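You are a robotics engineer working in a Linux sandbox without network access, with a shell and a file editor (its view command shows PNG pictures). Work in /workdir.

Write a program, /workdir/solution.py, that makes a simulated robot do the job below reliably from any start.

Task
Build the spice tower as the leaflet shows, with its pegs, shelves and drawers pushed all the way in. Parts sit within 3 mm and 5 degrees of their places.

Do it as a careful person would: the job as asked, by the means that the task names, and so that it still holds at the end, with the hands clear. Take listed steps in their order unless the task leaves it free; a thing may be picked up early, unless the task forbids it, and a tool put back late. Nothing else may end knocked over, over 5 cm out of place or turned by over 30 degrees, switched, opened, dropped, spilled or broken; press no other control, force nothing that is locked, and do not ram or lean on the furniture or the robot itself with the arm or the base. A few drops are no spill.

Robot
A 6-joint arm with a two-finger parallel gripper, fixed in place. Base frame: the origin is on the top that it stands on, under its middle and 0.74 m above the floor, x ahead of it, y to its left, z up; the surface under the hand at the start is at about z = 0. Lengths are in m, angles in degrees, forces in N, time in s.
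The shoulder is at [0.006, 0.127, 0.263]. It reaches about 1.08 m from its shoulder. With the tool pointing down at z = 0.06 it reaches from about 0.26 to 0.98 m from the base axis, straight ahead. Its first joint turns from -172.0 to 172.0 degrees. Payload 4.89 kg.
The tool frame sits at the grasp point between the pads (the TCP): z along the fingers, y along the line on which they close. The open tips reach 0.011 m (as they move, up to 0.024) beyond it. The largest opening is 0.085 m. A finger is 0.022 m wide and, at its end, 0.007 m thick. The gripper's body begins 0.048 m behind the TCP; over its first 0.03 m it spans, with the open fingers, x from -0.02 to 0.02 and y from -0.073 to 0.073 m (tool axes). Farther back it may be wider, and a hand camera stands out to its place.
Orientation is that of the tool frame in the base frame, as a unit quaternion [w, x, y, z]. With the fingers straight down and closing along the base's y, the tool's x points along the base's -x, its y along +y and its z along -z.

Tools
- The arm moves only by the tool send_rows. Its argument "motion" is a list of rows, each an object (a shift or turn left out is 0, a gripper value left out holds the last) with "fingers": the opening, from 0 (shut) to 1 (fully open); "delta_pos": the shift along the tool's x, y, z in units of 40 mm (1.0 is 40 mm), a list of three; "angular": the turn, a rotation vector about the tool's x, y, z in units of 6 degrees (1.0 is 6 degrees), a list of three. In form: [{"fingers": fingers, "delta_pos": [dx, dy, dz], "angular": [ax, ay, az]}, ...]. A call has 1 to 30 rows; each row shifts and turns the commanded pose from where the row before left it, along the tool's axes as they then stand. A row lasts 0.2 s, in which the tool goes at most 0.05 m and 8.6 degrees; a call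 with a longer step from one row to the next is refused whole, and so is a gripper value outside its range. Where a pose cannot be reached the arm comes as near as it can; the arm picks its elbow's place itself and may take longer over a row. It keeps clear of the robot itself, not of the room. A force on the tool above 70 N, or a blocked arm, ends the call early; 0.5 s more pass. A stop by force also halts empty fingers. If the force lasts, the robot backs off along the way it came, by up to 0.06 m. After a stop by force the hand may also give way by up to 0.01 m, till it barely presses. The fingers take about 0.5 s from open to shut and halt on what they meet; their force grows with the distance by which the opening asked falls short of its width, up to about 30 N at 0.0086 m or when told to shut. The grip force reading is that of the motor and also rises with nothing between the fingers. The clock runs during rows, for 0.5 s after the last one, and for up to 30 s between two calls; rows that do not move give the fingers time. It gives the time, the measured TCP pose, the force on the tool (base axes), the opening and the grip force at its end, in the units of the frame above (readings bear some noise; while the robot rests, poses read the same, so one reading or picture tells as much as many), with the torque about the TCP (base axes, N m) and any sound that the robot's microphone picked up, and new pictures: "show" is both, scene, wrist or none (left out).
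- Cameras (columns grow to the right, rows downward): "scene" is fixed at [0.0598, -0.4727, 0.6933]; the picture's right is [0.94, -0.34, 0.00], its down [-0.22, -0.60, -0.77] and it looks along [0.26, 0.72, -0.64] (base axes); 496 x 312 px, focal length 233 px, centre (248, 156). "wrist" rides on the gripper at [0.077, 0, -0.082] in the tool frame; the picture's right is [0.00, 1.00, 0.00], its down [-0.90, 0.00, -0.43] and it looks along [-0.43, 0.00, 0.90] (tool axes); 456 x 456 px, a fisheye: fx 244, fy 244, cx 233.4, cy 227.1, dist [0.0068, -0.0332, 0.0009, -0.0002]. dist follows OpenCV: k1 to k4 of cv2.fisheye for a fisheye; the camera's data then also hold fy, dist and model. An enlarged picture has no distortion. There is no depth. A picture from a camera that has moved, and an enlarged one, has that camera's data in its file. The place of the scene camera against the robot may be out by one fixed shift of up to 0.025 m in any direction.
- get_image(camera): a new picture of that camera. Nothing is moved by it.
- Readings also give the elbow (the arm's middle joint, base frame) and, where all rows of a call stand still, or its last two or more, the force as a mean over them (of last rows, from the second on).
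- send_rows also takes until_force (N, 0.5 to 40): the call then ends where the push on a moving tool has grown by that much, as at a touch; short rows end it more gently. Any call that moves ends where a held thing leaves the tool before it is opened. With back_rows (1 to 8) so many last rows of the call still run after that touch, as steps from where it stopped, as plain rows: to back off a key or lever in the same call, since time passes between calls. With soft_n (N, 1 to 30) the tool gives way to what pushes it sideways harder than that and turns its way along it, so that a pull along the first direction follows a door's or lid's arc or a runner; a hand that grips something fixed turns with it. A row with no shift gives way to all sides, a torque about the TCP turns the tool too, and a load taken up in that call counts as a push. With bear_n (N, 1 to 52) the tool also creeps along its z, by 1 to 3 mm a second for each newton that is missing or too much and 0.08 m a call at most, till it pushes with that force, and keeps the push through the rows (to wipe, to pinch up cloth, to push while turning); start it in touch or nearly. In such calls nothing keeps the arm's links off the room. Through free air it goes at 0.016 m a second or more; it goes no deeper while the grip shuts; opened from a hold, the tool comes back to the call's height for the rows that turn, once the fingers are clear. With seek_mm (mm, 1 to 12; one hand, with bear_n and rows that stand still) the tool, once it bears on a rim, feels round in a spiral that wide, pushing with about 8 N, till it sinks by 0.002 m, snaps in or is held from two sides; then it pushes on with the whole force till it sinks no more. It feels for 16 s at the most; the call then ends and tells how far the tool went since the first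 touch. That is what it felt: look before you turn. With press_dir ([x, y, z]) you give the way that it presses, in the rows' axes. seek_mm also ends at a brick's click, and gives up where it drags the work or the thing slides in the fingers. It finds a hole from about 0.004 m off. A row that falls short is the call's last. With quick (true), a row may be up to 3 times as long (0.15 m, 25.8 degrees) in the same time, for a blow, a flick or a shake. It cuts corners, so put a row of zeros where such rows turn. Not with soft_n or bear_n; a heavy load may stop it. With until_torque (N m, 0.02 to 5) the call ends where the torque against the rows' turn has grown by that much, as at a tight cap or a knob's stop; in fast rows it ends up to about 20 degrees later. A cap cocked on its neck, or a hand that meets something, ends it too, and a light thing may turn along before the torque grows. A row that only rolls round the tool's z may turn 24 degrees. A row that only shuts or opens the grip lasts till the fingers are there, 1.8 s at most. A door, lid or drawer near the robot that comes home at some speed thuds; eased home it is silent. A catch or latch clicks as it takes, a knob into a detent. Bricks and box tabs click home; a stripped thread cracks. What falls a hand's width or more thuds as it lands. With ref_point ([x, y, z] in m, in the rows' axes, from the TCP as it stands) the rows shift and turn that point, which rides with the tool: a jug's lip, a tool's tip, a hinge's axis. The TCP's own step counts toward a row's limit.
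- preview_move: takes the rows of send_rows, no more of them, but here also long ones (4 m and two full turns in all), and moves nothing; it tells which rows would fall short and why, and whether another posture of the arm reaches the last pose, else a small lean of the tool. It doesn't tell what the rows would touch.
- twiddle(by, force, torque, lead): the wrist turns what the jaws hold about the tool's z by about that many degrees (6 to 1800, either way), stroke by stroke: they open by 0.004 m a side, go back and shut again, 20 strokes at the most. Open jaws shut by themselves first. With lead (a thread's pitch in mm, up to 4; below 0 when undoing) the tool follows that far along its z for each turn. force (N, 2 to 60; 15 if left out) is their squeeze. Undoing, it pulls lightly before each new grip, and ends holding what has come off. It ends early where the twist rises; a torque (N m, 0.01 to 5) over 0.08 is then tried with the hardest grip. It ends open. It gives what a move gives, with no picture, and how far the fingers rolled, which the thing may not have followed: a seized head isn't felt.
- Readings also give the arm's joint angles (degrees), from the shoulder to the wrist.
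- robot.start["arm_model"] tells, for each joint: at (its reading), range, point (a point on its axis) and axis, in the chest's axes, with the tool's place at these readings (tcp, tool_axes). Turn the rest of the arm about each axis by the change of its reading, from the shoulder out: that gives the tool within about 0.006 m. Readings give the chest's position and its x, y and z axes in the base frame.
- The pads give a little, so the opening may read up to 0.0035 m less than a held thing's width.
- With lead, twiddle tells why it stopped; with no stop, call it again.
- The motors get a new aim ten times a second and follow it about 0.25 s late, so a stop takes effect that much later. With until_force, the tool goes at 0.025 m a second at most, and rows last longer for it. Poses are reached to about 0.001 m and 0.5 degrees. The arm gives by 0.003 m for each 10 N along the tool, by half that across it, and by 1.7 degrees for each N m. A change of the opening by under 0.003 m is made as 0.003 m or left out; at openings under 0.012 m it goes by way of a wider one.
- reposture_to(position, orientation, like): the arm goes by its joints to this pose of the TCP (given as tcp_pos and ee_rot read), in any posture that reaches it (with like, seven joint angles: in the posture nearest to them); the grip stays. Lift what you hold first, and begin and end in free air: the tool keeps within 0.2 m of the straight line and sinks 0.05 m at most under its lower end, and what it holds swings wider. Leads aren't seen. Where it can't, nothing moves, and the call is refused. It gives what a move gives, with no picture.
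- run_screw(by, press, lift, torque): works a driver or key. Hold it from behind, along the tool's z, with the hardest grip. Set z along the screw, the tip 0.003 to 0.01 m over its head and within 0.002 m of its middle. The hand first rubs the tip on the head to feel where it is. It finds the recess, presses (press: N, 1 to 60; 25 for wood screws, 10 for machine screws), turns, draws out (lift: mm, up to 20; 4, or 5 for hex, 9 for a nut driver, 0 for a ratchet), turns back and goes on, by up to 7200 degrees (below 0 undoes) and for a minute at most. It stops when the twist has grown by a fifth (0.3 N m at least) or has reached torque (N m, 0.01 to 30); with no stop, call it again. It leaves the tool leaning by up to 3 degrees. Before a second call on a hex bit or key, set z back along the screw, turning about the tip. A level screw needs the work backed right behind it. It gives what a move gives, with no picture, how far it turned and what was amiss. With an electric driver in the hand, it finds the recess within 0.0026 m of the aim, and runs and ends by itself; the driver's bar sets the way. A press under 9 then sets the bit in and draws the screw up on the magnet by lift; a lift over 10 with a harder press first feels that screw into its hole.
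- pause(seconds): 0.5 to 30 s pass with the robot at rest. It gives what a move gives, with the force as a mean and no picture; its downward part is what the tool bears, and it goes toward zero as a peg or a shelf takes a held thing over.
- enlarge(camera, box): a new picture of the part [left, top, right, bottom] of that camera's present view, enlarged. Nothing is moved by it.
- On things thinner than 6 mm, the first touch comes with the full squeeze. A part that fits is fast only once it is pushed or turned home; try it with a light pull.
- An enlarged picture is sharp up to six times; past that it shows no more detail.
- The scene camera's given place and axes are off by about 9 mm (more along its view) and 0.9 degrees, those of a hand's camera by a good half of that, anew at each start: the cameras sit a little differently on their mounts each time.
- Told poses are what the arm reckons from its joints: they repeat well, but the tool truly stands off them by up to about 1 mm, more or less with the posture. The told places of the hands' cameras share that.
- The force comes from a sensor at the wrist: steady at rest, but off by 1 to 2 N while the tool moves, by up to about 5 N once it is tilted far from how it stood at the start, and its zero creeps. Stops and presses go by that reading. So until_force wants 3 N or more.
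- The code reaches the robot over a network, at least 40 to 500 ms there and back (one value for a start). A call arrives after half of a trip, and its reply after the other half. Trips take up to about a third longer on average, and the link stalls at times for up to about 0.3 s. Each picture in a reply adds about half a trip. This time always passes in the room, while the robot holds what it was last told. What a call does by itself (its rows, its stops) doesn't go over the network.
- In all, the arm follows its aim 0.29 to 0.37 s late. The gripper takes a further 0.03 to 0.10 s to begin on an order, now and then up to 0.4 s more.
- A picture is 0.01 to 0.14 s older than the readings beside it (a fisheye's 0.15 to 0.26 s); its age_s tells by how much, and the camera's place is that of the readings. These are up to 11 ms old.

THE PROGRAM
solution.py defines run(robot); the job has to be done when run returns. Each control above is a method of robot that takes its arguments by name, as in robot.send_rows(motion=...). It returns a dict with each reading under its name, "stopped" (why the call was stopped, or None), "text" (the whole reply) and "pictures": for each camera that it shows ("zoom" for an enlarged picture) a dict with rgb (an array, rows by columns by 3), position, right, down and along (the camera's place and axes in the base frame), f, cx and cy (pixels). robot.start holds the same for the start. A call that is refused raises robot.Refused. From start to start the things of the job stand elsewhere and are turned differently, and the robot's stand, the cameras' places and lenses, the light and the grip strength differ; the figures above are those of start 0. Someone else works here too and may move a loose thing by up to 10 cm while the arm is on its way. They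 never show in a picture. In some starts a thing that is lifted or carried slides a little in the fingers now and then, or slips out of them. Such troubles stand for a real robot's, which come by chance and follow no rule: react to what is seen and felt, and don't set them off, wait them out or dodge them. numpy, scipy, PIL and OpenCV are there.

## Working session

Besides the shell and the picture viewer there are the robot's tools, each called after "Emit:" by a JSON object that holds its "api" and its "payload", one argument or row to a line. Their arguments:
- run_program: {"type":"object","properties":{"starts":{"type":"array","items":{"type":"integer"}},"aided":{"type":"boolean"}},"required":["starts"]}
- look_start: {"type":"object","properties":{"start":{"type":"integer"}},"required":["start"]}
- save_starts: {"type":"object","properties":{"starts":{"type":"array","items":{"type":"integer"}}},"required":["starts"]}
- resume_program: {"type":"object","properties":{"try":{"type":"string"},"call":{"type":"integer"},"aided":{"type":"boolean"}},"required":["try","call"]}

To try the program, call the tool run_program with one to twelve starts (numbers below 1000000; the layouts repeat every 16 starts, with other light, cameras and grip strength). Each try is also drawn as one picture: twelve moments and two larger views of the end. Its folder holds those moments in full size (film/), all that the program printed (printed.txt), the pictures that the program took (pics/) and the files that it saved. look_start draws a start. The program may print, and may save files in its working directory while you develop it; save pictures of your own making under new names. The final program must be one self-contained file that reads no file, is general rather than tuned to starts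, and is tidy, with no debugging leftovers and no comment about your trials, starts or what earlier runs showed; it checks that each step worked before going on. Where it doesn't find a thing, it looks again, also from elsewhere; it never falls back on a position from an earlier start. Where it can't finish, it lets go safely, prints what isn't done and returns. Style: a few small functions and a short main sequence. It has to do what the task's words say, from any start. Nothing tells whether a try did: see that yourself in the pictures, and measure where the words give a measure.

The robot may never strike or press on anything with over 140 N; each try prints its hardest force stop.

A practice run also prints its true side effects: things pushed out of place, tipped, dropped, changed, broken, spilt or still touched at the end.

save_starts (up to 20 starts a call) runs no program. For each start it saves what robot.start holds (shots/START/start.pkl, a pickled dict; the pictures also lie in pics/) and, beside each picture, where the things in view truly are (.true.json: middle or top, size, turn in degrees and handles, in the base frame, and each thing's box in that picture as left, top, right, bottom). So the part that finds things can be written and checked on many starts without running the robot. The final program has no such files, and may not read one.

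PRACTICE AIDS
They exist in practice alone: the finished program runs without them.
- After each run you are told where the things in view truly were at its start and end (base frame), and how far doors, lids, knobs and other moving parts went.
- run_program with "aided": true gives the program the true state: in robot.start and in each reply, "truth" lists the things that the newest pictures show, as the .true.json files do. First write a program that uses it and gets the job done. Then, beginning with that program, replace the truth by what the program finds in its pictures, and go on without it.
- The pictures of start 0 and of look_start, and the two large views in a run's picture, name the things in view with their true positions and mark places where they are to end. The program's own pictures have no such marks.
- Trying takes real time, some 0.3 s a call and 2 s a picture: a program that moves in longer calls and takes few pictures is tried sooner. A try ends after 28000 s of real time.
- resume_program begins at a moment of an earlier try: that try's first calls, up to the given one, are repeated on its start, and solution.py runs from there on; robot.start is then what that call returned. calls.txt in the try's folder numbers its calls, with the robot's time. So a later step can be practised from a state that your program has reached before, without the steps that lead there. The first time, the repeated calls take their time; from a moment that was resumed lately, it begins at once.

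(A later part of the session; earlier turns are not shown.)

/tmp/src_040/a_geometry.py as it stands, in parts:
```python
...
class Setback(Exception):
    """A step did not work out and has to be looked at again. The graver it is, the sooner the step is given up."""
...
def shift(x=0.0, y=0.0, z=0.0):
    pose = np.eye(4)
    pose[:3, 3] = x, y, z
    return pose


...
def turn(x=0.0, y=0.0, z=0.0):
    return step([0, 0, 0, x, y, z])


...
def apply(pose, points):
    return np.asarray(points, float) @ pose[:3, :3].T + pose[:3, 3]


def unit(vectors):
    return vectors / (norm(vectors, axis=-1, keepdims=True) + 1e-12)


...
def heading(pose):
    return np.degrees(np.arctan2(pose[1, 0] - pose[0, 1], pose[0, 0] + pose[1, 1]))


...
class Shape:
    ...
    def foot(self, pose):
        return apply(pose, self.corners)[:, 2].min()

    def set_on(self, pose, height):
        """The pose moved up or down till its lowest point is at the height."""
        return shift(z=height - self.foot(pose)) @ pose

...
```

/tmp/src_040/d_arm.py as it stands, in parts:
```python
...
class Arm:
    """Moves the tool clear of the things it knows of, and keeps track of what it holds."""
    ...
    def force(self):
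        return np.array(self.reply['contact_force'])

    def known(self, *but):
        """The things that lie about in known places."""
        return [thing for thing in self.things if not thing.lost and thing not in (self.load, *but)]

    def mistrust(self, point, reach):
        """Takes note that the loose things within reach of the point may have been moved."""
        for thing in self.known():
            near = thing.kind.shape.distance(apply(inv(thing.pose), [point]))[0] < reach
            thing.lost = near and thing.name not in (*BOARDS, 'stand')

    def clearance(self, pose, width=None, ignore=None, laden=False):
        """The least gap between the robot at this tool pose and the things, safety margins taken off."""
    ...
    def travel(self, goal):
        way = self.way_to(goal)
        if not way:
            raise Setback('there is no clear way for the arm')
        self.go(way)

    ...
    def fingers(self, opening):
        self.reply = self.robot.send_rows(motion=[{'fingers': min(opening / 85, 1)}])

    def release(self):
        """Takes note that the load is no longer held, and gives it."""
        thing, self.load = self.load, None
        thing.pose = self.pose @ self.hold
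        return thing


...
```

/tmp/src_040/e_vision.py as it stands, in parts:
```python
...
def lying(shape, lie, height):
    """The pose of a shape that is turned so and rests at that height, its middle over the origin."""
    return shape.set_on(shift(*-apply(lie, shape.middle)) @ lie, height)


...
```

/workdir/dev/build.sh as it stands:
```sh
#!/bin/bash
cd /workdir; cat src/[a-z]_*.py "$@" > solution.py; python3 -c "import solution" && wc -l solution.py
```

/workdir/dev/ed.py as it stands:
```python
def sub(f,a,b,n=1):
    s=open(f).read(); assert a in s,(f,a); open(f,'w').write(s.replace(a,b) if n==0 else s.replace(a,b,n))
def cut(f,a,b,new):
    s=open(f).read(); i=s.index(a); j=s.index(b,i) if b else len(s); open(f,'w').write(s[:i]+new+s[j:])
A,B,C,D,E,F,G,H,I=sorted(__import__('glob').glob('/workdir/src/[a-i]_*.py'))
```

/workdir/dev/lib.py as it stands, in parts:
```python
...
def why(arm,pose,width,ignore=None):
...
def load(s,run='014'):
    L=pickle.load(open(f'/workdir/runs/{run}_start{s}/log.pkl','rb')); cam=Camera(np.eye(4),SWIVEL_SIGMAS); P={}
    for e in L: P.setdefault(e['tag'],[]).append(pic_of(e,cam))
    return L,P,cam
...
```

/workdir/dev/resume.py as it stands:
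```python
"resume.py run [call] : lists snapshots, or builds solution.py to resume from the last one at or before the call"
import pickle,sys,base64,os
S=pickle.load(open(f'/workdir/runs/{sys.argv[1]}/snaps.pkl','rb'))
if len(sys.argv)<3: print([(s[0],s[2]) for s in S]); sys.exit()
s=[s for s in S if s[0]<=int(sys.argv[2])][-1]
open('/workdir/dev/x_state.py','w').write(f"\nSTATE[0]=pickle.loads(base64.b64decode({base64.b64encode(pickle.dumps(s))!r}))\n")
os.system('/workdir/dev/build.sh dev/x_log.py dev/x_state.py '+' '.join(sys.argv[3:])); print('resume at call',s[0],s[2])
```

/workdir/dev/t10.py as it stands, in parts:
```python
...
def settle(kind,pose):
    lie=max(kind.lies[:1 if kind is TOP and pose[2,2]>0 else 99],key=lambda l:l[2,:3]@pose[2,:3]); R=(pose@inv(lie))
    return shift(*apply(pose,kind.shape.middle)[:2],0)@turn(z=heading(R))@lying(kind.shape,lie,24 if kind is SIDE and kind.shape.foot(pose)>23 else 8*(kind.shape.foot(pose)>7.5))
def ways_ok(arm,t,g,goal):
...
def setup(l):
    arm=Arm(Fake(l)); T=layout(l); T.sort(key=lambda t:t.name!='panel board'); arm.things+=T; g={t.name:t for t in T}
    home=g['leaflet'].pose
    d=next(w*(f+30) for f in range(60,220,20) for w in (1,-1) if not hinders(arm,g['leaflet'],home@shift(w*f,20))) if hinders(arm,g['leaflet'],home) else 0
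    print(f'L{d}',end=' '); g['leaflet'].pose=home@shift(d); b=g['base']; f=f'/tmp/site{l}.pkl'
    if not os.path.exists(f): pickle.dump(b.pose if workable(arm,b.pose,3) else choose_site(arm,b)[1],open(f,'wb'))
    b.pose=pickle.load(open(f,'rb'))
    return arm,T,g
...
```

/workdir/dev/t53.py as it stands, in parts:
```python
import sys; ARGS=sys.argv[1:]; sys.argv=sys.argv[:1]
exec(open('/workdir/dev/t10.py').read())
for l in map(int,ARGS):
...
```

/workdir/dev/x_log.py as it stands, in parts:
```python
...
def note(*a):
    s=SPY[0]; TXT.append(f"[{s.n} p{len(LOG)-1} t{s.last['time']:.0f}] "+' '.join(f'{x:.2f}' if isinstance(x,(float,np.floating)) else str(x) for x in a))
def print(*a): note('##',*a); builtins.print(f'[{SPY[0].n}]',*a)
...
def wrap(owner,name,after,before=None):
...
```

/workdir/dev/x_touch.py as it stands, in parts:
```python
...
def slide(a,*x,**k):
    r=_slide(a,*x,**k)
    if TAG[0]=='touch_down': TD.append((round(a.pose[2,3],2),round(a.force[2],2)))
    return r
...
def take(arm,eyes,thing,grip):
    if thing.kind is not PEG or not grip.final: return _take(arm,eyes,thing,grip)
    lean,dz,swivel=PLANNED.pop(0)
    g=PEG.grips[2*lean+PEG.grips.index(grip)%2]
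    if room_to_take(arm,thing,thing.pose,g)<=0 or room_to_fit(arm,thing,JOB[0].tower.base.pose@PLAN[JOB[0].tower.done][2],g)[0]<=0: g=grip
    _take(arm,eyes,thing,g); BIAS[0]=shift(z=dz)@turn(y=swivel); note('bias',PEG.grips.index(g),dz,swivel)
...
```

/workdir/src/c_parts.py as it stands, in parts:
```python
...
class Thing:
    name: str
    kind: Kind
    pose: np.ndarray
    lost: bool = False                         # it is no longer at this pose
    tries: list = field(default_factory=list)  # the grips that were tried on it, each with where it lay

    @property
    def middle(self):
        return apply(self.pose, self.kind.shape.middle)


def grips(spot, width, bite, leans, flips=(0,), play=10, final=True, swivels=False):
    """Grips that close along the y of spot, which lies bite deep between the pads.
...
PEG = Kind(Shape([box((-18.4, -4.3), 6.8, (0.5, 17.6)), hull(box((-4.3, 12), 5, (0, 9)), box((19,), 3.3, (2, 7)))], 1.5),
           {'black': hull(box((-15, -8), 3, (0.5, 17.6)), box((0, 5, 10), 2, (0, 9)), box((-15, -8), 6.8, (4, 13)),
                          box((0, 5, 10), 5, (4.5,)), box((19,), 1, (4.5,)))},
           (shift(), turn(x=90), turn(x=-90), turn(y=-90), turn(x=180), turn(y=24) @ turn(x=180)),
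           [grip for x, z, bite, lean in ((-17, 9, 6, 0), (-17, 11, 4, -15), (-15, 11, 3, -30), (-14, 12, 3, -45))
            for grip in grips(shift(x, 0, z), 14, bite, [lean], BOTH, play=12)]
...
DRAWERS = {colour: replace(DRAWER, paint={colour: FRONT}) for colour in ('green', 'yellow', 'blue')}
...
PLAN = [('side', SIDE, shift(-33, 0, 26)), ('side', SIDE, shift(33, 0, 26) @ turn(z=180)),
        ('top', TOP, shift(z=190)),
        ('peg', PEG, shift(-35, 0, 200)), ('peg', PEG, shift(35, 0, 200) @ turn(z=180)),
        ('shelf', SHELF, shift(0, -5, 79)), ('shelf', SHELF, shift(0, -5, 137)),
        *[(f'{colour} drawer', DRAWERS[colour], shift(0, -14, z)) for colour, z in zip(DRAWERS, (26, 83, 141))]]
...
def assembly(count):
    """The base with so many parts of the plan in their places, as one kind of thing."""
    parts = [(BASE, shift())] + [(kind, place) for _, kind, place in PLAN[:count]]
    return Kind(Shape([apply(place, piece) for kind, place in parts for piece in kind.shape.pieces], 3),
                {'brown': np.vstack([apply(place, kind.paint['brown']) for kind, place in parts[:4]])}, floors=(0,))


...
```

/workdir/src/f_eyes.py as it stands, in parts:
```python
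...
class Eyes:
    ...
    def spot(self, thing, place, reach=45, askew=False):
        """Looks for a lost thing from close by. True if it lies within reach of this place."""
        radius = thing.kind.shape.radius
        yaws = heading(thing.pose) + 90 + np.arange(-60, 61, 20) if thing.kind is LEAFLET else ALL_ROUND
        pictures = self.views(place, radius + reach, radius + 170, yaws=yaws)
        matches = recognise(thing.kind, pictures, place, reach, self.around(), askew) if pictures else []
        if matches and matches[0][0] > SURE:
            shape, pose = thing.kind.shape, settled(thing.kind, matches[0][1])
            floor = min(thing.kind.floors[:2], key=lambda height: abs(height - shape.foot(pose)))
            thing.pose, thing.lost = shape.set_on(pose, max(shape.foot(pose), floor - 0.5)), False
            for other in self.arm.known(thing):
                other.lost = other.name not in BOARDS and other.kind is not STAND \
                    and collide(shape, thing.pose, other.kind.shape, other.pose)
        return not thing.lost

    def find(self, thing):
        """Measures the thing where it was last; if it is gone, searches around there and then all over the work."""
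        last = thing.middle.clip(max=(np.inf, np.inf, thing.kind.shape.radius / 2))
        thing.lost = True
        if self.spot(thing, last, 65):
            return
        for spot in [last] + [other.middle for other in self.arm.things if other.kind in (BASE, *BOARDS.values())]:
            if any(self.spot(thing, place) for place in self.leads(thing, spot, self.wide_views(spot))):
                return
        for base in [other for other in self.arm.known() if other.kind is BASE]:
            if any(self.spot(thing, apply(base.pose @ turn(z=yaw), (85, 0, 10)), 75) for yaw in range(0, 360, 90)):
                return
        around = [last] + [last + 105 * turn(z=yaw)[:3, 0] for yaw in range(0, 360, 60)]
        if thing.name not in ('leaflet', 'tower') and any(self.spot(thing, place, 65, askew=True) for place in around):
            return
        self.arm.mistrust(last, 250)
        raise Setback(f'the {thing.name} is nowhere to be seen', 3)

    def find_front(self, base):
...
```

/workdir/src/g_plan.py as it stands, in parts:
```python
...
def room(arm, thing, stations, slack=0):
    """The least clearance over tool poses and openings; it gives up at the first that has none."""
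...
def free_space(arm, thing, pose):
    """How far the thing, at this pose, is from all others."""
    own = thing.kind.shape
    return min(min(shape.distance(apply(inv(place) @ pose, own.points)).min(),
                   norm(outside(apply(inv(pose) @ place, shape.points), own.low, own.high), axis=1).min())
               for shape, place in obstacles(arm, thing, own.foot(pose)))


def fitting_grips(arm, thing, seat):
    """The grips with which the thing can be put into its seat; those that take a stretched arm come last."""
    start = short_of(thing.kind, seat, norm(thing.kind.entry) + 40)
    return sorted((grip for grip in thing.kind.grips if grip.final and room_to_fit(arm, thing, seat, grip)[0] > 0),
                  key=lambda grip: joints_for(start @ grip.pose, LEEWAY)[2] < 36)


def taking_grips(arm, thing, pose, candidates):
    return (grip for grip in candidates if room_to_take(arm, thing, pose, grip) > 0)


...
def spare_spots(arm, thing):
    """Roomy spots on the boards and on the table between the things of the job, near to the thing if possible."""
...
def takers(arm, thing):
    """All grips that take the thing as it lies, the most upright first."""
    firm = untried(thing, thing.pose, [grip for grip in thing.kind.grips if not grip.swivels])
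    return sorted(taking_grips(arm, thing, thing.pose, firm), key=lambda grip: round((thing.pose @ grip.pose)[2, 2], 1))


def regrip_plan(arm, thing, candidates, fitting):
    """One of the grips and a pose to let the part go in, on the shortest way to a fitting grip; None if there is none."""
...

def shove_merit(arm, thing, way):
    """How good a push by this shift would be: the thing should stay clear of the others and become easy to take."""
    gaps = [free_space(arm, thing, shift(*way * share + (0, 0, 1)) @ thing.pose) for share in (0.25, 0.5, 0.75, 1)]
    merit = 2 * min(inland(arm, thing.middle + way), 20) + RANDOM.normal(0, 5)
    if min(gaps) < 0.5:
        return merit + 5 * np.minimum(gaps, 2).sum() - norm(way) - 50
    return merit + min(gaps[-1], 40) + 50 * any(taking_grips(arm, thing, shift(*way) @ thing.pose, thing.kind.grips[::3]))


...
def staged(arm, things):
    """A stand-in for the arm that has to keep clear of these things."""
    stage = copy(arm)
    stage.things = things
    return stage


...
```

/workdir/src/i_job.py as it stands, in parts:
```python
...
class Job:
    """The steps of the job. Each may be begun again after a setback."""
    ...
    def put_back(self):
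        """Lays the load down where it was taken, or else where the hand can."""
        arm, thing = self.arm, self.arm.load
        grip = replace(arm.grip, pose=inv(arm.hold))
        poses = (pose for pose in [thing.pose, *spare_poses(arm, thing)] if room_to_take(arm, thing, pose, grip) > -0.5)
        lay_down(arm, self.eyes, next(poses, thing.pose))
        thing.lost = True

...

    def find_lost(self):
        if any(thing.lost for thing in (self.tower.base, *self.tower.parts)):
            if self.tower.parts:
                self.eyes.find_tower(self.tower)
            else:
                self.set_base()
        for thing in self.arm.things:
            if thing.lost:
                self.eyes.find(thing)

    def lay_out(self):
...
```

```bash
cd /workdir && python3 - <<'E'
exec(open('dev/ed.py').read())
sub(C,"""    tries: list = field(default_factory=list)  # the grips""","""    misses: int = 0                            # how often in a row it has been searched for in vain
    tries: list = field(default_factory=list)  # the grips""")
sub(F,"""thing.pose, thing.lost = shape.set_on(pose, max(shape.foot(pose), floor - 0.5)), False""",
"""thing.pose, thing.lost, thing.misses = shape.set_on(pose, max(shape.foot(pose), floor - 0.5)), False, 0""")
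sub(F,"""        self.arm.mistrust(last, 250)
""","""        self.arm.mistrust(last, 250)
        thing.misses += 1
""")
sub(G,"""def shove_merit(""",'''def tipping_plan(arm, drawer, peg):
    """A grip for the drawer, and a pose low over a free spot in which a peg slides out of it; None if there is none."""
    leaning = [grip for grip in takers(arm, drawer)[::-1] if grip.pose[2, 2] > -0.85]
    for spot, grip, yaw in itertools.product(spare_spots(arm, peg), leaning, range(0, 360, 30)):
        tipped = turn(*135 * unit(np.cross(grip.pose[:3, 2], (0, 0, -1))))
        pose = shift(*spot) @ turn(z=yaw) @ lying(drawer.kind.shape, tipped, 25)
        if room(arm, drawer, [(pose @ grip.pose, grip.width)]) > 10 and free_space(arm, drawer, pose) > 10:
            return grip, pose


def shove_merit(''')
sub(I,"""        for thing in self.arm.things:
            if thing.lost:
                self.eyes.find(thing)
""","""        for thing in sorted(self.arm.things, key=lambda thing: thing.misses):
            if thing.misses and thing.kind is PEG:
                self.tip_out(thing)
            if thing.lost:
                self.eyes.find(thing)
""")
sub(I,"""    def find_lost(self):
""",'''    def tip_out(self, peg):
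        """Empties the next of the drawers near to where a peg has vanished, since it may have fallen in."""
        arm = self.arm
        drawers = sorted((thing for thing in arm.known(*self.tower.parts) if thing.name.endswith('drawer')),
                         key=lambda drawer: norm(drawer.middle - peg.middle))
        for drawer in drawers[peg.misses - 1:peg.misses]:
            if norm(drawer.middle - peg.middle) < 250 and (plan := tipping_plan(arm, drawer, peg)):
                take(arm, self.eyes, drawer, plan[0])
                arm.travel(plan[1] @ inv(arm.hold))
                arm.slide(arm.aim, rest=6)
                self.put_back()
                self.eyes.find(drawer)

    def find_lost(self):
''')
E
grep -n "Thing(" src/*.py | cut -c1-170; cat dev/x_log.py | head -90; cat dev/x_touch.py
cat > dev/t54.py <<'E'
import sys; ARGS=sys.argv[1:]; sys.argv=sys.argv[:1]
exec(open('/workdir/dev/t10.py').read())
for l in map(int,ARGS):
    arm,T,g=setup(l); site=g['base'].pose; left=list(T); out=[]
    for n,k,pl in PLAN[:3]: t=[t for t in left if t.name==n][0]; left.remove(t); t.pose=site@pl
    peg=g['peg']
    for c in DRAWERS:
        d=g[c+' drawer']; peg.pose=shift(*(d.middle+site[:3,3])[:2]/2); peg.lost=True; t0=time.time()
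        p=tipping_plan(arm,d,peg)
        out.append(f"{c}:{p and (d.kind.grips.index(p[0]),round(norm(p[1][:2,3]-peg.middle[:2])),ways_ok(arm,d,p[0],p[1]))} {time.time()-t0:.0f}s")
    print(l,*out,flush=True)
E
(python3 dev/t54.py 0 1 2 3 4 5 6 7 > /tmp/o1.txt 2>&1 &); python3 dev/t54.py 8 9 10 11 12 13 14 15 2>&1 | cut -c1-200; sleep 8; cat /tmp/o1.txt
```

```text
src/d_arm.py:14:        self.things = [Thing('stand', STAND, shift())]
src/f_eyes.py:180:        whole = Thing('tower', assembly(tower.done), was)
src/i_job.py:39:        self.arm.things.append(Thing(name, kind, matches[0][1]))
src/i_job.py:107:            part = Thing(name, next(kind for other, kind, _ in PLAN if other == name), board.pose, lost=True)
src/i_job.py:180:        stage = staged(arm, arm.things + [Thing('tower', assembly(3), site)])


import pickle, sys, time, builtins
np.set_printoptions(precision=1,suppress=True,linewidth=200)
LOG=[]; TXT=[]; TAG=['']; SPY=[None]
NAMES={'spice tower base':'base','grooved side':'side','tower top':'top','locking peg':'peg','sliding shelf':'shelf','green spice drawer':'green drawer','yellow spice drawer':'yellow drawer','blue spice drawer':'blue drawer','spice tower leaflet':'leaflet','tower drawer board':'drawer board','tower panel board':'panel board'}
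def note(*a):
    s=SPY[0]; TXT.append(f"[{s.n} p{len(LOG)-1} t{s.last['time']:.0f}] "+' '.join(f'{x:.2f}' if isinstance(x,(float,np.floating)) else str(x) for x in a))
def print(*a): note('##',*a); builtins.print(f'[{SPY[0].n}]',*a)
class Spy:
    "records pictures (and truth, when aided)"
    def __init__(s,robot): s.r=robot; s.start=robot.start; s.Refused=robot.Refused; s.last=robot.start; s.truth=robot.start.get('truth'); s.arm=None; s.n=0
    def __getattr__(s,n):
        def call(**k):
            r=getattr(s.r,n)(**k); s.n+=1
            if 'tcp_pos' in r:
                s.last=r
                if r['stopped'] or r.get('sound'): note('   stop',(r['stopped'] or '')[:60],r.get('sound'))
                for l in r['text'].split('\n'):
                    if 'leant' in l or 'out of reach' in l: note('## text',l[:150])
                if 'until_force' in k and TAG[0]=='ease': EASE.append(r)
            if n in('get_image','enlarge'):
                s.truth=r.get('truth'); a=s.arm; pic=dict(list(r['pictures'].values())[0]); pic['rgb']=cv2.imencode('.png',pic['rgb'])[1]
                LOG.append(dict(tag=TAG[0],pic=pic,T=a.pose,aim=a.aim,w=a.width,truth=s.truth,load=a.load and a.load.name,hold=a.hold,things=[(t.name,t.pose,t.lost) for t in a.things],time=s.last['time'],lens=JOB[0].eyes.camera.lens,done=JOB[0].tower and JOB[0].tower.done))
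            return r
        return call
JOB=[None]; EASE=[]; FITS=[]; RATES=[]
def vs(name,kind,pose):
    c=[t for t in SPY[0].truth or [] if NAMES.get(t['name'])==name]
    if not c: return '(no truth)'
    m=apply(pose,kind.shape.middle); t=min(c,key=lambda t:norm(np.array(t['centre'])*1000-m))
    return f"err{m-np.array(t['centre'])*1000} tilt {np.degrees(np.arccos(np.clip(pose[2,2],-1,1))):.1f}/{t['tilt']}"
def wrap(owner,name,after,before=None):
    f=owner[name] if isinstance(owner,dict) else getattr(owner,name)
    def g(*a,**k):
        old=TAG[0]; TAG[0]=name; pre=before(*a) if before else None; n=len(FITS); r='EXC'
        try: r=f(*a,**k); return r
        finally:
            TAG[0]=old
            try: after(r,pre,FITS[n:],*a)
            except Exception as e: note('logfail',name,repr(e))
    if isinstance(owner,dict): owner[name]=g
    else: setattr(owner,name,g)
_fit=fit
def fit(*a): m=_fit(*a); FITS.append(round(100*float(m.support))+round(m.seen,2)); return m
_recognise=recognise
def recognise(*a): r=_recognise(*a); RATES.append([round(float(x),2) for x,_ in r[:1]]); return r
G=globals()
wrap(Eyes,'spot',lambda r,p,F,e,t,pl,*a:note(' spot',t.name,r,RATES[-1],pl.round(),vs(t.name,t.kind,t.pose) if r else ''))
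wrap(Eyes,'find_front',lambda r,p,F,e,t:note(' front',heading(t.pose),[u['yaw'] for u in SPY[0].truth or [] if NAMES.get(u['name'])=='base']))
wrap(Eyes,'confirm',lambda r,p,F,e,t:note(' confirm',t.name,F,between(p,t.pose),vs(t.name,t.kind,t.pose)),lambda e,t:t.pose)
wrap(Eyes,'measure_hold',lambda r,p,F,e:note(' hold',F,between(shift(),e.arm.hold@e.arm.grip.pose),vs(e.arm.load.name,e.arm.load.kind,e.arm.pose@e.arm.hold)))
wrap(Eyes,'measure_tower',lambda r,p,F,e,t,*a:note(' tower',F,between(p,t.base.pose),vs('base',BASE,t.base.pose)),lambda e,t,*a:t.base.pose)
wrap(Eyes,'measure_sway',lambda r,p,F,*a:note(' sway',r,F))
wrap(Eyes,'find_tower',lambda r,p,F,e,t:note('## find_tower',between(p,t.base.pose)),lambda e,t:t.base.pose)
wrap(Eyes,'inspect',lambda r,p,F,e,t,u:note(' inspect',u.name,F[-2:],u in t.parts and between(PLAN[[k for k,v in JOB[0].fitted.items() if v is u][0]][2],t.parts[u]),vs(u.name,u.kind,u.pose)))
wrap(G,'ease',lambda r,p,F,arm,poses,*a:note(' ease',r,'off',between(arm.aim,arm.pose),'F',*[(np.array(x['contact_force'])-p[1])@arm.aim[:3,:3] for x in EASE[p[0]:]]),lambda arm,*a:(len(EASE),arm.force))
for n in ('take',): wrap(G,n,lambda *a:None,lambda arm,e,t,g:note('take',t.name,t.kind.grips.index(g)))
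for n in ('lay_down','insert','push_home'): wrap(G,n,lambda r,p,F,arm,*a:note(' done w',arm.width),lambda *a,n=n:note(n))
wrap(Job,'discover',lambda r,p,F,j,n,k,*a:note(' discover',n,RATES[-1],r!='EXC' and vs(n,k,r.pose)))
wrap(G,'calibrate_on_base',lambda r,p,F,c,P,b:note(' calib',len(P),r[1],between(shift(),c.lens@inv(LENS@turn(z=90))),vs('base',BASE,r[0])))
wrap(G,'calibrate_on_pads',lambda r,p,F,c,P:note(' pads',F,np.array(c.gains)*100,between(shift(),c.lens@inv(LENS@turn(z=90)))))
wrap(Job,'fit_part',lambda *a:None,lambda j,n,*a:note('STEP',n,PLAN[n][0],'cpu',time.process_time()))
import io,base64
ALLKINDS=[BASE,SIDE,TOP,PEG,SHELF,LEAFLET,STAND,*DRAWERS.values(),*BOARDS.values(),*PACKED_BOARDS.values()]
def snapshot(j):
    T=j.arm.things; ix=lambda t:T.index(t) if t in T else None
    return dict(things=[(t.name,ALLKINDS.index(t.kind),t.pose,t.lost) for t in T],base=ix(j.tower.base),parts=[(ix(t),p) for t,p in j.tower.parts.items()],
        fitted={n:ix(t) for n,t in j.fitted.items()},done=j.tower.done,leaflet=ix(j.leaflet),home=j.leaflet_home,lens=j.eyes.camera.lens,gains=j.eyes.camera.gains,aim=j.arm.aim)
def restore(j,d):
    T=j.arm.things=[Thing(n,ALLKINDS[k],p,l) for n,k,p,l in d['things']]; j.tower=Tower(T[d['base']]); j.tower.parts={T[i]:p for i,p in d['parts']}
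    j.tower.done=d['done']; j.fitted={n:T[i] for n,i in d['fitted'].items()}; j.leaflet=T[d['leaflet']]; j.leaflet_home=d['home']; j.eyes.camera.lens=d['lens']; j.eyes.camera.sigmas=ARM_SIGMAS; j.eyes.camera.gains=d.get('gains',(1,1,1)); j.arm.aim=d['aim']
SNAPS=[]; COUNT=[0]; STATE=[None]
_persist=Job.persist
def persist(j,action,*a,**k):
    COUNT[0]+=1
    if STATE[0] and COUNT[0]<STATE[0][1]: return
    if j.tower and not j.arm.load: SNAPS.append((SPY[0].n,COUNT[0],action.__name__+str([getattr(x,'name',x) for x in a]),snapshot(j)))
    return _persist(j,action,*a,**k)
Job.persist=persist
_init=Job.__init__
def init(s,robot):
    if STATE[0]:
        robot.n=STATE[0][0]+1; robot.last=robot.start=robot.r.send_rows(motion=[{}],show='wrist'); robot.truth=robot.start.get('truth')
    _init(s,robot); JOB[0]=s; robot.arm=s.arm
    if STATE[0]: restore(s,STATE[0][3])
Job.__init__=init
_run=run
def run(robot):
    SPY[0]=Spy(robot)

# peg trials: insert and draw out again with biased holds
_slide=Arm.slide
def slide(a,*x,**k):
    r=_slide(a,*x,**k)
    if TAG[0]=='touch_down': TD.append((round(a.pose[2,3],2),round(a.force[2],2)))
    return r
Arm.slide=slide; TD=[]
wrap(G,'touch_down',lambda r,p,F,arm,pose:note(' touch',r,'F0',p[1],*[f'{z-pose[2,3]:.1f}:{f-p[1]:.1f}' for z,f in TD[p[0]:]]),lambda arm,pose:(len(TD),arm.force[2]))
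BIAS=[np.eye(4)]
_take=take
def take(arm,eyes,thing,grip):
    if thing.kind is not PEG or not grip.final: return _take(arm,eyes,thing,grip)
    lean,dz,swivel=PLANNED.pop(0)
    g=PEG.grips[2*lean+PEG.grips.index(grip)%2]
    if room_to_take(arm,thing,thing.pose,g)<=0 or room_to_fit(arm,thing,JOB[0].tower.base.pose@PLAN[JOB[0].tower.done][2],g)[0]<=0: g=grip
    _take(arm,eyes,thing,g); BIAS[0]=shift(z=dz)@turn(y=swivel); note('bias',PEG.grips.index(g),dz,swivel)
_mh=Eyes.measure_hold
def mh(e):
    a=e.arm
    if a.load.kind is PEG and TAG[0]=='insert':
        if getattr(a,'biased',None) is a.hold: a.hold=a.hold@inv(BIAS[0])
        r=_mh(e); a.biased=a.hold=a.hold@BIAS[0]; return r
    return _mh(e)
Eyes.measure_hold=mh
PLANNED=[(2,2,-4),(3,-1.5,4),(0,0,0),(0,0,0)]
_fp=Job.fit_part
def fp(j,n,*a):
    if n>4: raise KeyboardInterrupt
    return _fp(j,n,*a)
Job.fit_part=fp
_r2=_run
def _run(r):
    try: _r2(r)
    except KeyboardInterrupt: pass
L150 8 green:None 1s yellow:None 1s blue:None 1s
L0 9 green:None 1s yellow:None 1s blue:None 1s
L0 10 green:None 1s yellow:None 1s blue:None 1s
L170 11 green:None 1s yellow:None 0s blue:None 1s
L170 12 green:None 1s yellow:None 1s blue:None 1s
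L90 13 green:None 0s yellow:None 0s blue:None 1s
L110 14 green:None 1s yellow:None 0s blue:None 1s
L0 15 green:None 0s yellow:None 1s blue:None 0s
L0 0 green:None 1s yellow:None 0s blue:None 0s
L0 1 green:None 1s yellow:None 0s blue:None 1s
L0 2 green:None 0s yellow:None 0s blue:None 0s
L0 3 green:None 0s yellow:None 0s blue:None 0s
L0 4 green:None 0s yellow:None 0s blue:None 0s
L150 5 green:None 0s yellow:(93, 519, '') 2s blue:None 0s
L0 6 green:None 0s yellow:None 0s blue:None 0s
L90 7 green:None 0s yellow:None 0s blue:None 0s
```

```bash
cd /workdir && cat > dev/t55.py <<'E'
import sys; ARGS=sys.argv[1:]; sys.argv=sys.argv[:1]
exec(open('/workdir/dev/t10.py').read())
from collections import Counter
import re
for l in map(int,ARGS):
    arm,T,g=setup(l); site=g['base'].pose; left=list(T); out=[]
    for n,k,pl in PLAN[:3]: t=[t for t in left if t.name==n][0]; left.remove(t); t.pose=site@pl
    peg=g['peg']
    for c in ('green','yellow'):
        d=g[c+' drawer']; peg.pose=shift(*(d.middle+site[:3,3])[:2]/2); peg.lost=True; t0=time.time()
        L=[G for G in takers(arm,d) if G.pose[2,2]>-0.85]; print(l,c,[(d.kind.grips.index(G),round(np.degrees(np.arccos(-G.pose[2,2])))) for G in L])
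        for h in (25,60,100):
          C=Counter()
          for spot,G,yaw in itertools.product(spare_spots(arm,peg),L,range(0,360,30)):
            tipped = turn(*135 * unit(np.cross(G.pose[:3, 2], (0, 0, -1)))); pose = shift(*spot) @ turn(z=yaw) @ lying(d.kind.shape, tipped, h)
            r=room(arm,d,[(pose@G.pose,G.width)])
            C['OK' if r>10 else re.sub(r'[-\d]+(?=\)|,[a-z]|$)','',why(arm,pose@G.pose,G.width,d))[:14]]+=1
          print('  ',h,C.most_common(5),C['OK'])
E
python3 dev/t55.py 9 0 4 2>&1 | cut -c1-220
```

```text
L0 9 green [(16, 35), (18, 35), (19, 35), (28, 35), (29, 35), (34, 38), (35, 38), (38, 38), (39, 38), (42, 38), (43, 38), (44, 38), (45, 38), (22, 47)]
   25 [('table', 320), ('ik[(3, )]', 227), ('ik[(6, )]', 177), ('ik[(3, ), (6, ', 132), ('ik[(5, )]', 113)] 0
   60 [('table', 300), ('ik[(3, )]', 225), ('ik[(6, )]', 181), ('ik[(3, ), (6, ', 130), ('ik[(5, )]', 123)] 0
   100 [('ik[(3, )]', 225), ('ik[(6, )]', 182), ('table', 134), ('ik[(3, ), (6, ', 130), ('ik[(5, )]', 126)] 5
9 yellow [(18, 35), (19, 35), (28, 35), (29, 35), (44, 38), (45, 38), (48, 38), (49, 38), (22, 47)]
   25 [('table', 199), ('ik[(3, )]', 143), ('ik[(6, )]', 118), ('ik[(3, ), (6, ', 95), ('ik[(5, )]', 72)] 0
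   60 [('table', 178), ('ik[(3, )]', 142), ('ik[(6, )]', 121), ('ik[(3, ), (6, ', 94), ('ik[(5, )]', 80)] 1
   100 [('ik[(3, )]', 143), ('ik[(6, )]', 120), ('ik[(3, ), (6, ', 95), ('ik[(5, )]', 85), ('table', 85)] 8
L0 0 green [(36, 38), (37, 38)]
   25 [('table', 48), ('ik[(6, )]', 26), ('ik[(3, )]', 26), ('ik[(4, )]', 21), ('ik[(3, ), (6, ', 18)] 0
   60 [('ik[(6, )]', 26), ('ik[(3, )]', 26), ('ik[(4, )]', 21), ('ik[(3, ), (6, ', 18), ('ik[(5, )]', 18)] 2
   100 [('ik[(6, )]', 26), ('ik[(3, )]', 26), ('ik[(4, )]', 21), ('ik[(3, ), (6, ', 18), ('ik[(5, )]', 18)] 3
0 yellow [(42, 38)]
   25 [('table', 37), ('ik[(3, )]', 18), ('ik[(4, ), (6, ', 12), ('ik[(5, )]', 9), ('ik[(4, ), (5, ', 6)] 0
   60 [('table', 38), ('ik[(3, )]', 17), ('ik[(4, ), (6, ', 12), ('ik[(5, )]', 9), ('ik[(4, ), (5, ', 6)] 0
   100 [('ik[(3, )]', 17), ('zone', 14), ('ik[(4, ), (6, ', 11), ('ik[(5, )]', 9), ('ik[(4, ), (5, ', 6)] 2
L0 4 green []
   25 [] 0
   60 [] 0
   100 [] 0
4 yellow []
   25 [] 0
   60 [] 0
   100 [] 0
```

```bash
cd /workdir && python3 - <<'E'
exec(open('dev/ed.py').read())
sub(G,"""    for spot, grip, yaw in itertools.product(spare_spots(arm, peg), leaning, range(0, 360, 30)):
""","""    for height, spot, grip, yaw in itertools.product((50, 90, 130), spare_spots(arm, peg), leaning, range(0, 360, 20)):
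""")
sub(G,"tipped, 25)","tipped, height)")
sub(G,"a pose low over a free spot in which","a pose over a free spot in which")
E
cat > dev/t54.py <<'E'
import sys; ARGS=sys.argv[1:]; sys.argv=sys.argv[:1]
exec(open('/workdir/dev/t10.py').read())
for l in map(int,ARGS):
    arm,T,g=setup(l); site=g['base'].pose; left=list(T); out=[]
    stage=staged(arm, arm.things + [Thing('tower', assembly(3), site)]); y=g['yellow drawer']
    fitting=fitting_grips(stage,y,site@PLAN[8][2])
    if not any(taking_grips(stage,y,y.pose,y.kind.grips)): p=regrip_plan(stage,y,takers(arm,y),fitting); y.pose=settle(y.kind,p[1])
    for n,k,pl in PLAN[:3]: t=[t for t in left if t.name==n][0]; left.remove(t); t.pose=site@pl
    peg=g['peg']
    for c in DRAWERS:
        d=g[c+' drawer']; peg.pose=shift(*(d.middle+site[:3,3])[:2]/2); peg.lost=True; t0=time.time()
        p=tipping_plan(arm,d,peg)
        out.append(f"{c[0]}@{norm(d.middle[:2]-site[:2,3]):.0f}:{p and (d.kind.grips.index(p[0]),round(d.kind.shape.foot(p[1])),round(norm(p[1][:2,3]-peg.middle[:2])),ways_ok(arm,d,p[0],p[1]))} {time.time()-t0:.0f}s")
    print(l,*out,flush=True)
E
(python3 dev/t54.py 0 1 2 3 4 5 6 7 > /tmp/o1.txt 2>&1 &); python3 dev/t54.py 8 9 10 11 12 13 14 15 2>&1 | cut -c1-200; sleep 15; cat /tmp/o1.txt
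```

```text
L150 8 g@260:(37, 58, 439, '') 2s y@397:(41, 58, 506, '') 2s b@177:(23, 58, 387, '') 4s
L0 9 g@247:(29, 90, 287, '') 6s y@428:(29, 90, 254, '') 3s b@161:(23, 90, 306, '') 4s
L0 10 g@264:(41, 90, 266, '') 5s y@443:(52, 50, 261, '') 3s b@184:(23, 90, 286, '') 5s
L170 11 g@252:(41, 58, 456, '') 4s y@390:(23, 58, 516, '') 2s b@164:(23, 58, 406, '') 3s
L170 12 g@245:(37, 58, 439, '') 3s y@408:(41, 58, 521, '') 3s b@158:(23, 58, 393, '') 2s
L90 13 g@243:(37, 58, 409, '') 2s y@405:None 0s b@155:(42, 98, 361, '') 5s
L110 14 g@254:(37, 58, 428, '') 2s y@368:(16, 98, 485, '') 2s b@166:(42, 98, 305, '') 4s
L0 15 g@286:(17, 130, 153, '') 4s y@385:(41, 90, 205, '') 4s b@224:None 0s
L0 0 g@262:(37, 90, 437, '') 2s y@413:(42, 98, 550, '') 1s b@179:None 0s
L0 1 g@260:(93, 50, 253, '') 2s y@407:(42, 98, 114, '') 3s b@180:(23, 90, 270, '') 3s
L0 2 g@272:(33, 50, 93, '') 1s y@421:(37, 58, 545, '') 1s b@187:(42, 98, 358, '') 2s
L0 3 g@265:(93, 50, 226, '') 2s y@155:(20, 90, 204, '') 5s b@181:(35, 138, 231, '') 3s
L0 4 g@267:None 0s y@425:None 0s b@185:(42, 130, 147, '') 2s
L150 5 g@249:(37, 58, 455, '') 3s y@382:(93, 50, 282, '') 2s b@162:(42, 98, 336, '') 5s
L0 6 g@283:None 0s y@428:(47, 98, 514, '') 2s b@209:None 0s
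L90 7 g@265:(37, 58, 436, '') 2s y@370:(47, 90, 106, '') 1s b@179:(42, 98, 393, '') 2s
```

```bash
cd /workdir && python3 - <<'E'
exec(open('dev/ed.py').read())
sub(I,"""                self.eyes.find(drawer)
""","""                self.eyes.spot(peg, plan[1][:3, 3] * (1, 1, 0), 90)
                self.eyes.find(drawer)
""")
sub(I,"peg.middle) < 250","peg.middle) < 300")
E
cat > dev/x_indrawer.py <<'E'

_slide=Arm.slide
def slide(a,*x,**k):
    r=_slide(a,*x,**k)
    if TAG[0]=='touch_down': TD.append((round(a.pose[2,3],2),round(a.force[2],2)))
    return r
Arm.slide=slide; TD=[]
wrap(G,'touch_down',lambda r,p,F,arm,pose:note(' touch',r,'F0',p[1],*[f'{z-pose[2,3]:.1f}:{f-p[1]:.1f}' for z,f in TD[p[0]:]]),lambda arm,pose:(len(TD),arm.force[2]))
_ins=insert; ONCE=[1]
def insert(arm,eyes,tower,place):
    if arm.load.kind is not PEG or not ONCE[0]: return _ins(arm,eyes,tower,place)
    ONCE[0]=0; d=[t for t in arm.things if t.name=='blue drawer'][0]; t=arm.load
    for yaw in sorted(range(-180,180,20),key=abs):
        p=shift(*apply(d.pose,(0,10,0))[:2])@turn(z=heading(arm.aim@arm.hold)+yaw)@lying(PEG.shape,shift(),66)@inv(arm.hold)
        if arm.clearance(p,laden=True)>5: break
    arm.travel(p); arm.release(); arm.fingers(30); t.pose,t.lost=PEG.shape.set_on(t.pose,0),True; note('## INJECT')
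    raise Setback('the peg slipped out of the fingers')
_fp=Job.fit_part
def fp(j,n,*a):
    if n>4: raise KeyboardInterrupt
    return _fp(j,n,*a)
Job.fit_part=fp
_r2=_run
def _run(r):
    try: _r2(r)
    except KeyboardInterrupt: pass
E
tail -12 dev/x_log.py; python3 dev/resume.py 037_start89 234 dev/x_indrawer.py; cat dev/r.sh
```

```text
    if STATE[0]:
        robot.n=STATE[0][0]+1; robot.last=robot.start=robot.r.send_rows(motion=[{}],show='wrist'); robot.truth=robot.start.get('truth')
    _init(s,robot); JOB[0]=s; robot.arm=s.arm
    if STATE[0]: restore(s,STATE[0][3])
Job.__init__=init
_run=run
def run(robot):
    SPY[0]=Spy(robot)
    try: _run(SPY[0])
    except Exception as e:
        import traceback; note(traceback.format_exc()); builtins.print(traceback.format_exc(limit=-2))
    note('END cpu',time.process_time()); pickle.dump(LOG,open('log.pkl','wb')); pickle.dump(SNAPS,open('snaps.pkl','wb')); open('log.txt','w').write('\n'.join(TXT)+'\n')
2136 solution.py
resume at call 234 g[3]
# r.sh run from to [width]
awk -v a=$2 -v b=$3 '{n=substr($1,2)+0; if(n>=a&&n<=b) print}' runs/$1/log.txt | sed 's/  */ /g; s/\.\([ ]\|\]\)/\1/g' | cut -c1-${4:-150}
```

Emit:
{"api": "resume_program", "payload": {
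  "try": "037_start89",
  "call": 234
}}

```text
start 89: the program ran to its end; ended at 2648 s after 777 calls; force stops 0; side effects: none; picture: runs/043_start89/film.png
truly, at the start (base frame, m): spice tower base middle [0.386, -0.461, 0.013], turned 81.0 degrees; grooved side middle [0.388, -0.69, 0.051], turned 180.0 degrees; locking peg middle [0.509, -0.535, 0.007], turned -54.0 degrees; sliding shelf middle [0.383, -0.26, 0.024], turned 92.0 degrees; grooved side middle [0.44, -0.69, 0.051], turned 180.0 degrees; locking peg middle [0.515, -0.626, 0.017], turned -128.0 degrees; sliding shelf middle [0.38, -0.15, 0.024], turned 92.0 degrees; tower top middle [0.54, -0.74, 0.027], turned 90.0 degrees; green spice drawer middle [0.517, -0.201, 0.032], turned 92.0 degrees; yellow spice drawer middle [0.499, -0.017, 0.024], turned -88.0 degrees; blue spice drawer middle [0.52, -0.289, 0.032], turned 92.0 degrees; spice tower leaflet middle [0.175, -0.486, 0.133], turned 84.0 degrees
truly, at the end (base frame, m): spice tower base middle [0.487, -0.446, 0.013], turned 3.0 degrees; grooved side middle [0.52, -0.444, 0.118], turned 3.0 degrees; locking peg middle [0.451, -0.448, 0.209], turned -177.0 degrees; sliding shelf middle [0.383, -0.26, 0.024], turned 92.0 degrees; grooved side middle [0.454, -0.448, 0.118], turned -177.0 degrees; locking peg middle [0.523, -0.444, 0.209], turned 3.0 degrees; sliding shelf middle [0.38, -0.15, 0.024], turned 92.0 degrees; tower top middle [0.487, -0.446, 0.209], turned -177.0 degrees; green spice drawer middle [0.517, -0.2, 0.032], turned 92.0 degrees; yellow spice drawer middle [0.499, -0.017, 0.024], turned -88.0 degrees; blue spice drawer middle [0.521, -0.287, 0.032], turned 94.0 degrees; tower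 drawer board middle [0.455, -0.203, 0.01], turned 92.0 degrees
[247] Setback: the peg slipped out of the fingers.
[328] Setback: the peg is nowhere to be seen.
[367] Setback: the fingers met something on their way to the blue drawer.
[390] Setback: the fingers met something on their way to the blue drawer.
[413] Setback: the fingers met something on their way to the blue drawer.
[436] Setback: the fingers met something on their way to the blue drawer.
[467] Setback: the fingers met something on their way to the blue drawer.
[641] Setback: the peg cannot be taken the right way.
[726] Setback: the peg is nowhere to be seen.
[861] Setback: the peg is nowhere to be seen.
```

```bash
cd /workdir; grep -v "spot.*False" runs/043_start89/log.txt | sed 's/  */ /g; s/(no truth)//' | cut -c1-210 | grep -v "tower \|hold " | head -120
```

```text
[236 p-1 t526] STEP 3 peg cpu 0.56
[236 p-1 t526] take peg 0
[239 p0 t530] confirm peg [47.47] [-0.2 -0.2 -0. 0. 0. 0.2] 
[241 p0 t536] ease 0.16 off [ 0.3 0.1 -0.1 0.1 0.2 0.1] F [-0.1 -0.3 -0.1]
[242 p1 t536] confirm peg [51.44] [-0.2 0.2 -0.1 -0. 0. 0.1] 
[247 p2 t548] ## INJECT
[247 p2 t548] ## Setback: the peg slipped out of the fingers.
[247 p2 t548] STEP 3 peg cpu 3.76
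[328 p42 t824] ## Setback: the peg is nowhere to be seen.
[328 p42 t824] STEP 3 peg cpu 146.04
[336 p46 t856] spot leaflet True [0.55] [ 178. -487. 133.] 
[340 p48 t866] spot peg True [0.47] [ 499. -121. 11.] 
[344 p50 t876] spot shelf True [0.35] [ 383. -260. 23.] 
[348 p52 t883] spot shelf True [0.45] [ 380. -150. 23.] 
[352 p54 t891] spot blue drawer True [0.42] [ 519. -288. 31.] 
[356 p56 t900] spot green drawer True [0.41] [ 516. -200. 31.] 
[360 p58 t909] spot yellow drawer True [0.48] [500. -17. 23.] 
[360 p58 t909] take blue drawer 50
[363 p59 t918] confirm blue drawer [42.39] [-0. 0.4 -0.3 0. -0.1 -0.1] 
[365 p59 t921] stop stopped in row 4: the force on the tool changed by as much a None
[365 p59 t921] ease 28.93 off [ 0. 0. 0. 0. 0. -0.] F [-0.5 -0.1 -0.2]
[367 p59 t924] ## Setback: the fingers met something on their way to the blue drawer.
[367 p59 t924] STEP 3 peg cpu 165.70
[375 p63 t942] spot shelf True [0.5] [ 375. -261. 23.] 
[379 p65 t950] spot blue drawer True [0.42] [ 519. -289. 31.] 
[383 p67 t958] spot green drawer True [0.39] [ 516. -200. 31.] 
[383 p67 t958] take blue drawer 50
[386 p68 t966] confirm blue drawer [42.4] [ 0.2 0.3 -0.3 0.1 -0.1 -0.1] 
[388 p68 t969] stop stopped in row 4: the force on the tool changed by as much a None
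[388 p68 t969] ease 28.96 off [-0. 0. 0. -0. -0. -0.] F [-2.2 0. -1. ]
[390 p68 t972] ## Setback: the fingers met something on their way to the blue drawer.
[390 p68 t972] STEP 3 peg cpu 177.32
[398 p72 t990] spot shelf True [0.49] [ 384. -260. 24.] 
[402 p74 t998] spot blue drawer True [0.42] [ 519. -289. 31.] 
[406 p76 t1006] spot green drawer True [0.4] [ 516. -200. 31.] 
[406 p76 t1006] take blue drawer 46
[409 p77 t1013] confirm blue drawer [36.41] [ 0.2 0.2 -0.3 0.1 -0.1 -0. ] 
[411 p77 t1017] stop stopped in row 5: the force on the tool changed by as much a None
[411 p77 t1017] ease 29.23 off [ 0. 0. 0. 0. -0. 0.] F [-1.2 -1.2 -1.3]
[413 p77 t1020] ## Setback: the fingers met something on their way to the blue drawer.
[413 p77 t1020] STEP 3 peg cpu 188.21
[421 p81 t1038] spot shelf True [0.49] [ 384. -260. 24.] 
[425 p83 t1045] spot blue drawer True [0.42] [ 518. -289. 31.] 
[429 p85 t1054] spot green drawer True [0.4] [ 516. -200. 31.] 
[429 p85 t1054] take blue drawer 46
[432 p86 t1061] confirm blue drawer [35.41] [-0. 0.4 -0.4 0.1 -0.1 0.1] 
[434 p86 t1065] stop stopped in row 5: the force on the tool changed by as much a None
[434 p86 t1065] ease 29.54 off [-0. 0. 0. 0. 0. -0.] F [-1.5 0.4 0.3]
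[436 p86 t1068] ## Setback: the fingers met something on their way to the blue drawer.
[436 p86 t1068] STEP 3 peg cpu 199.54
[452 p94 t1101] spot shelf True [0.48] [ 384. -260. 24.] 
[456 p96 t1109] spot blue drawer True [0.42] [ 517. -289. 31.] 
[460 p98 t1118] spot green drawer True [0.41] [ 516. -201. 31.] 
[460 p98 t1118] take blue drawer 23
[463 p99 t1125] confirm blue drawer [46.4] [-0.5 0.1 0. 0.1 -0. -0.1] 
[465 p99 t1129] stop stopped in row 5: the force on the tool changed by as much a None
[465 p99 t1129] ease 28.71 off [ 0. -0. 0. 0. -0. -0.] F [-2.2 -0.6 -0.2]
[467 p99 t1132] ## Setback: the fingers met something on their way to the blue drawer.
[467 p99 t1132] STEP 3 peg cpu 213.69
[475 p103 t1150] spot shelf True [0.47] [ 383. -260. 24.] 
[479 p105 t1157] spot blue drawer True [0.42] [ 516. -290. 31.] 
[483 p107 t1167] spot green drawer True [0.41] [ 516. -200. 31.] 
[483 p107 t1167] take blue drawer 23
[486 p108 t1174] confirm blue drawer [43.35] [-0.6 0.4 0.2 0.1 -0.1 0.2] 
[488 p108 t1180] ease 0.14 off [ 0. -0.2 -0.1 -0.1 0. -0.1] F [-1.3 0. 0.3]
[489 p109 t1180] confirm blue drawer [27.22] [ 0.1 0.1 0. -0. -0.3 -0.1] 
[494 p110 t1193] lay_down
[500 p111 t1210] ease 1.25 off [ 0. 0. 0. -0. 0. 0.] F [ 0.4 -0.7 0. ] [-0.8 -1.1 -0.8] [-3. -1.2 -3.2]
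[502 p111 t1213] done w 21.80
[510 p115 t1230] spot blue drawer True [0.41] [ 517. -290. 31.] 
[591 p155 t1486] spot peg True [0.33] [ 456. -198. 9.] 
[591 p155 t1486] take peg 0
[594 p156 t1502] confirm peg [49.47] [-0.2 -0.2 -0.1 0. 0. 0.1] 
[596 p156 t1507] ease -0.13 off [-0.1 0.1 0.1 -0. -0.2 0.1] F [-0.8 0.4 0.3]
[597 p157 t1507] confirm peg [46.44] [-0.4 0.1 -0.2 -0. -0. 0.2] 
[600 p158 t1510] insert
[616 p162 t1538] touch -0.58 F0 1.10 3.0:0.0 3.0:0.0 1.9:-0.1 1.9:0.1 1.0:-0.3 1.0:-0.4 0.4:-0.2 -0.6:0.9 -0.6:2.9
[622 p162 t1549] ease 0.35 off [ 0.2 0.2 0.1 0.1 -0.2 0.1] F [-0. 0.1 -0.1] [ 0.1 -0.4 -0.5] [-0. -0. -0.2] [-0.2 0.3 -0.3]
[623 p163 t1549] sway 0.50 [33.21]
[626 p163 t1554] done w 25.50
[626 p163 t1554] push_home
[635 p164 t1570] ease 0.09 off [ 0.1 0. 0. -0. -0. -0.1] F [ 0.2 -0.2 0.6] [0.3 0. 0.5] [0.8 0.2 0.7] [0.7 0.2 0.6] [0.7 0. 0.2]
[637 p164 t1574] done w 0.00
[641 p166 t1581] inspect peg [44.44, 44.44] [-0.8 -0.4 -0.3 0.2 -0.1 -0.1] 
[641 p166 t1581] STEP 4 peg cpu 349.40
[641 p166 t1581] ## Setback: the peg cannot be taken the right way.
[641 p166 t1581] STEP 4 peg cpu 355.53
[726 p208 t1882] ## Setback: the peg is nowhere to be seen.
[726 p208 t1882] STEP 4 peg cpu 506.61
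[734 p212 t1913] spot leaflet True [0.5] [ 176. -486. 133.] 
[738 p214 t1922] spot shelf True [0.34] [ 383. -260. 23.] 
[742 p216 t1929] spot shelf True [0.44] [ 380. -150. 23.] 
[746 p218 t1938] spot blue drawer True [0.42] [ 520. -287. 31.] 
[750 p220 t1947] spot green drawer True [0.4] [ 516. -200. 31.] 
[754 p222 t1956] spot yellow drawer True [0.48] [500. -17. 23.] 
[754 p222 t1956] take green drawer 29
[757 p223 t1968] confirm green drawer [44.44] [-0.1 -0.2 -0.2 0.2 0.1 -0.2] 
[759 p223 t1973] ease -0.61 off [-0.1 -0.2 0.4 -0. 0. -0.1] F [0.2 0.1 0.3]
[760 p224 t1973] confirm green drawer [38.41] [ 0.1 -0. -0.3 0.1 0.1 0.1] 
[765 p225 t1991] lay_down
[771 p226 t2011] ease 1.24 off [ 0. -0. 0. -0. 0. 0.] F [ 0.9 0.5 -0.5] [0.1 0.8 0.3] [-1.7 1.2 -3.2]
[773 p226 t2014] done w 65.10
[781 p230 t2034] spot green drawer True [0.41] [ 516. -199. 31.] 
[861 p270 t2309] ## Setback: the peg is nowhere to be seen.
[861 p270 t2309] STEP 4 peg cpu 673.74
[869 p274 t2338] spot leaflet True [0.52] [ 176. -486. 133.] 
[873 p276 t2347] spot shelf True [0.5] [ 375. -260. 23.] 
[877 p278 t2355] spot shelf True [0.43] [ 380. -150. 24.] 
[881 p280 t2364] spot blue drawer True [0.42] [ 520. -286. 31.] 
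[885 p282 t2374] spot green drawer True [0.41] [ 516. -200. 31.] 
[889 p284 t2384] spot yellow drawer True [0.48] [500. -17. 23.] 
[889 p284 t2384] take blue drawer 42
[892 p285 t2394] confirm blue drawer [38.49] [ 0.2 0.3 -0.3 -0.2 -0.2 -0.2] 
[894 p285 t2399] ease -0.22 off [ 0.4 0. 0.1 -0.1 -0.1 0. ] F [0.6 0. 0.3]
[895 p286 t2399] confirm blue drawer [35.38] [ 0. 0.3 -0. 0. -0.2 0. ] 
[901 p287 t2415] lay_down
[908 p288 t2436] ease 1.06 off [ 0. 0. -0. 0. 0. 0.] F [ 0.1 -0.7 0. ] [-0.6 -0.2 -0.4] [-2.8 -0.4 -2.7]
[910 p288 t2439] done w 15.90
[914 p290 t2446] spot peg True [0.47] [ 460. -129. 0.] 
[918 p292 t2456] spot blue drawer True [0.42] [ 520. -287. 31.] 
```

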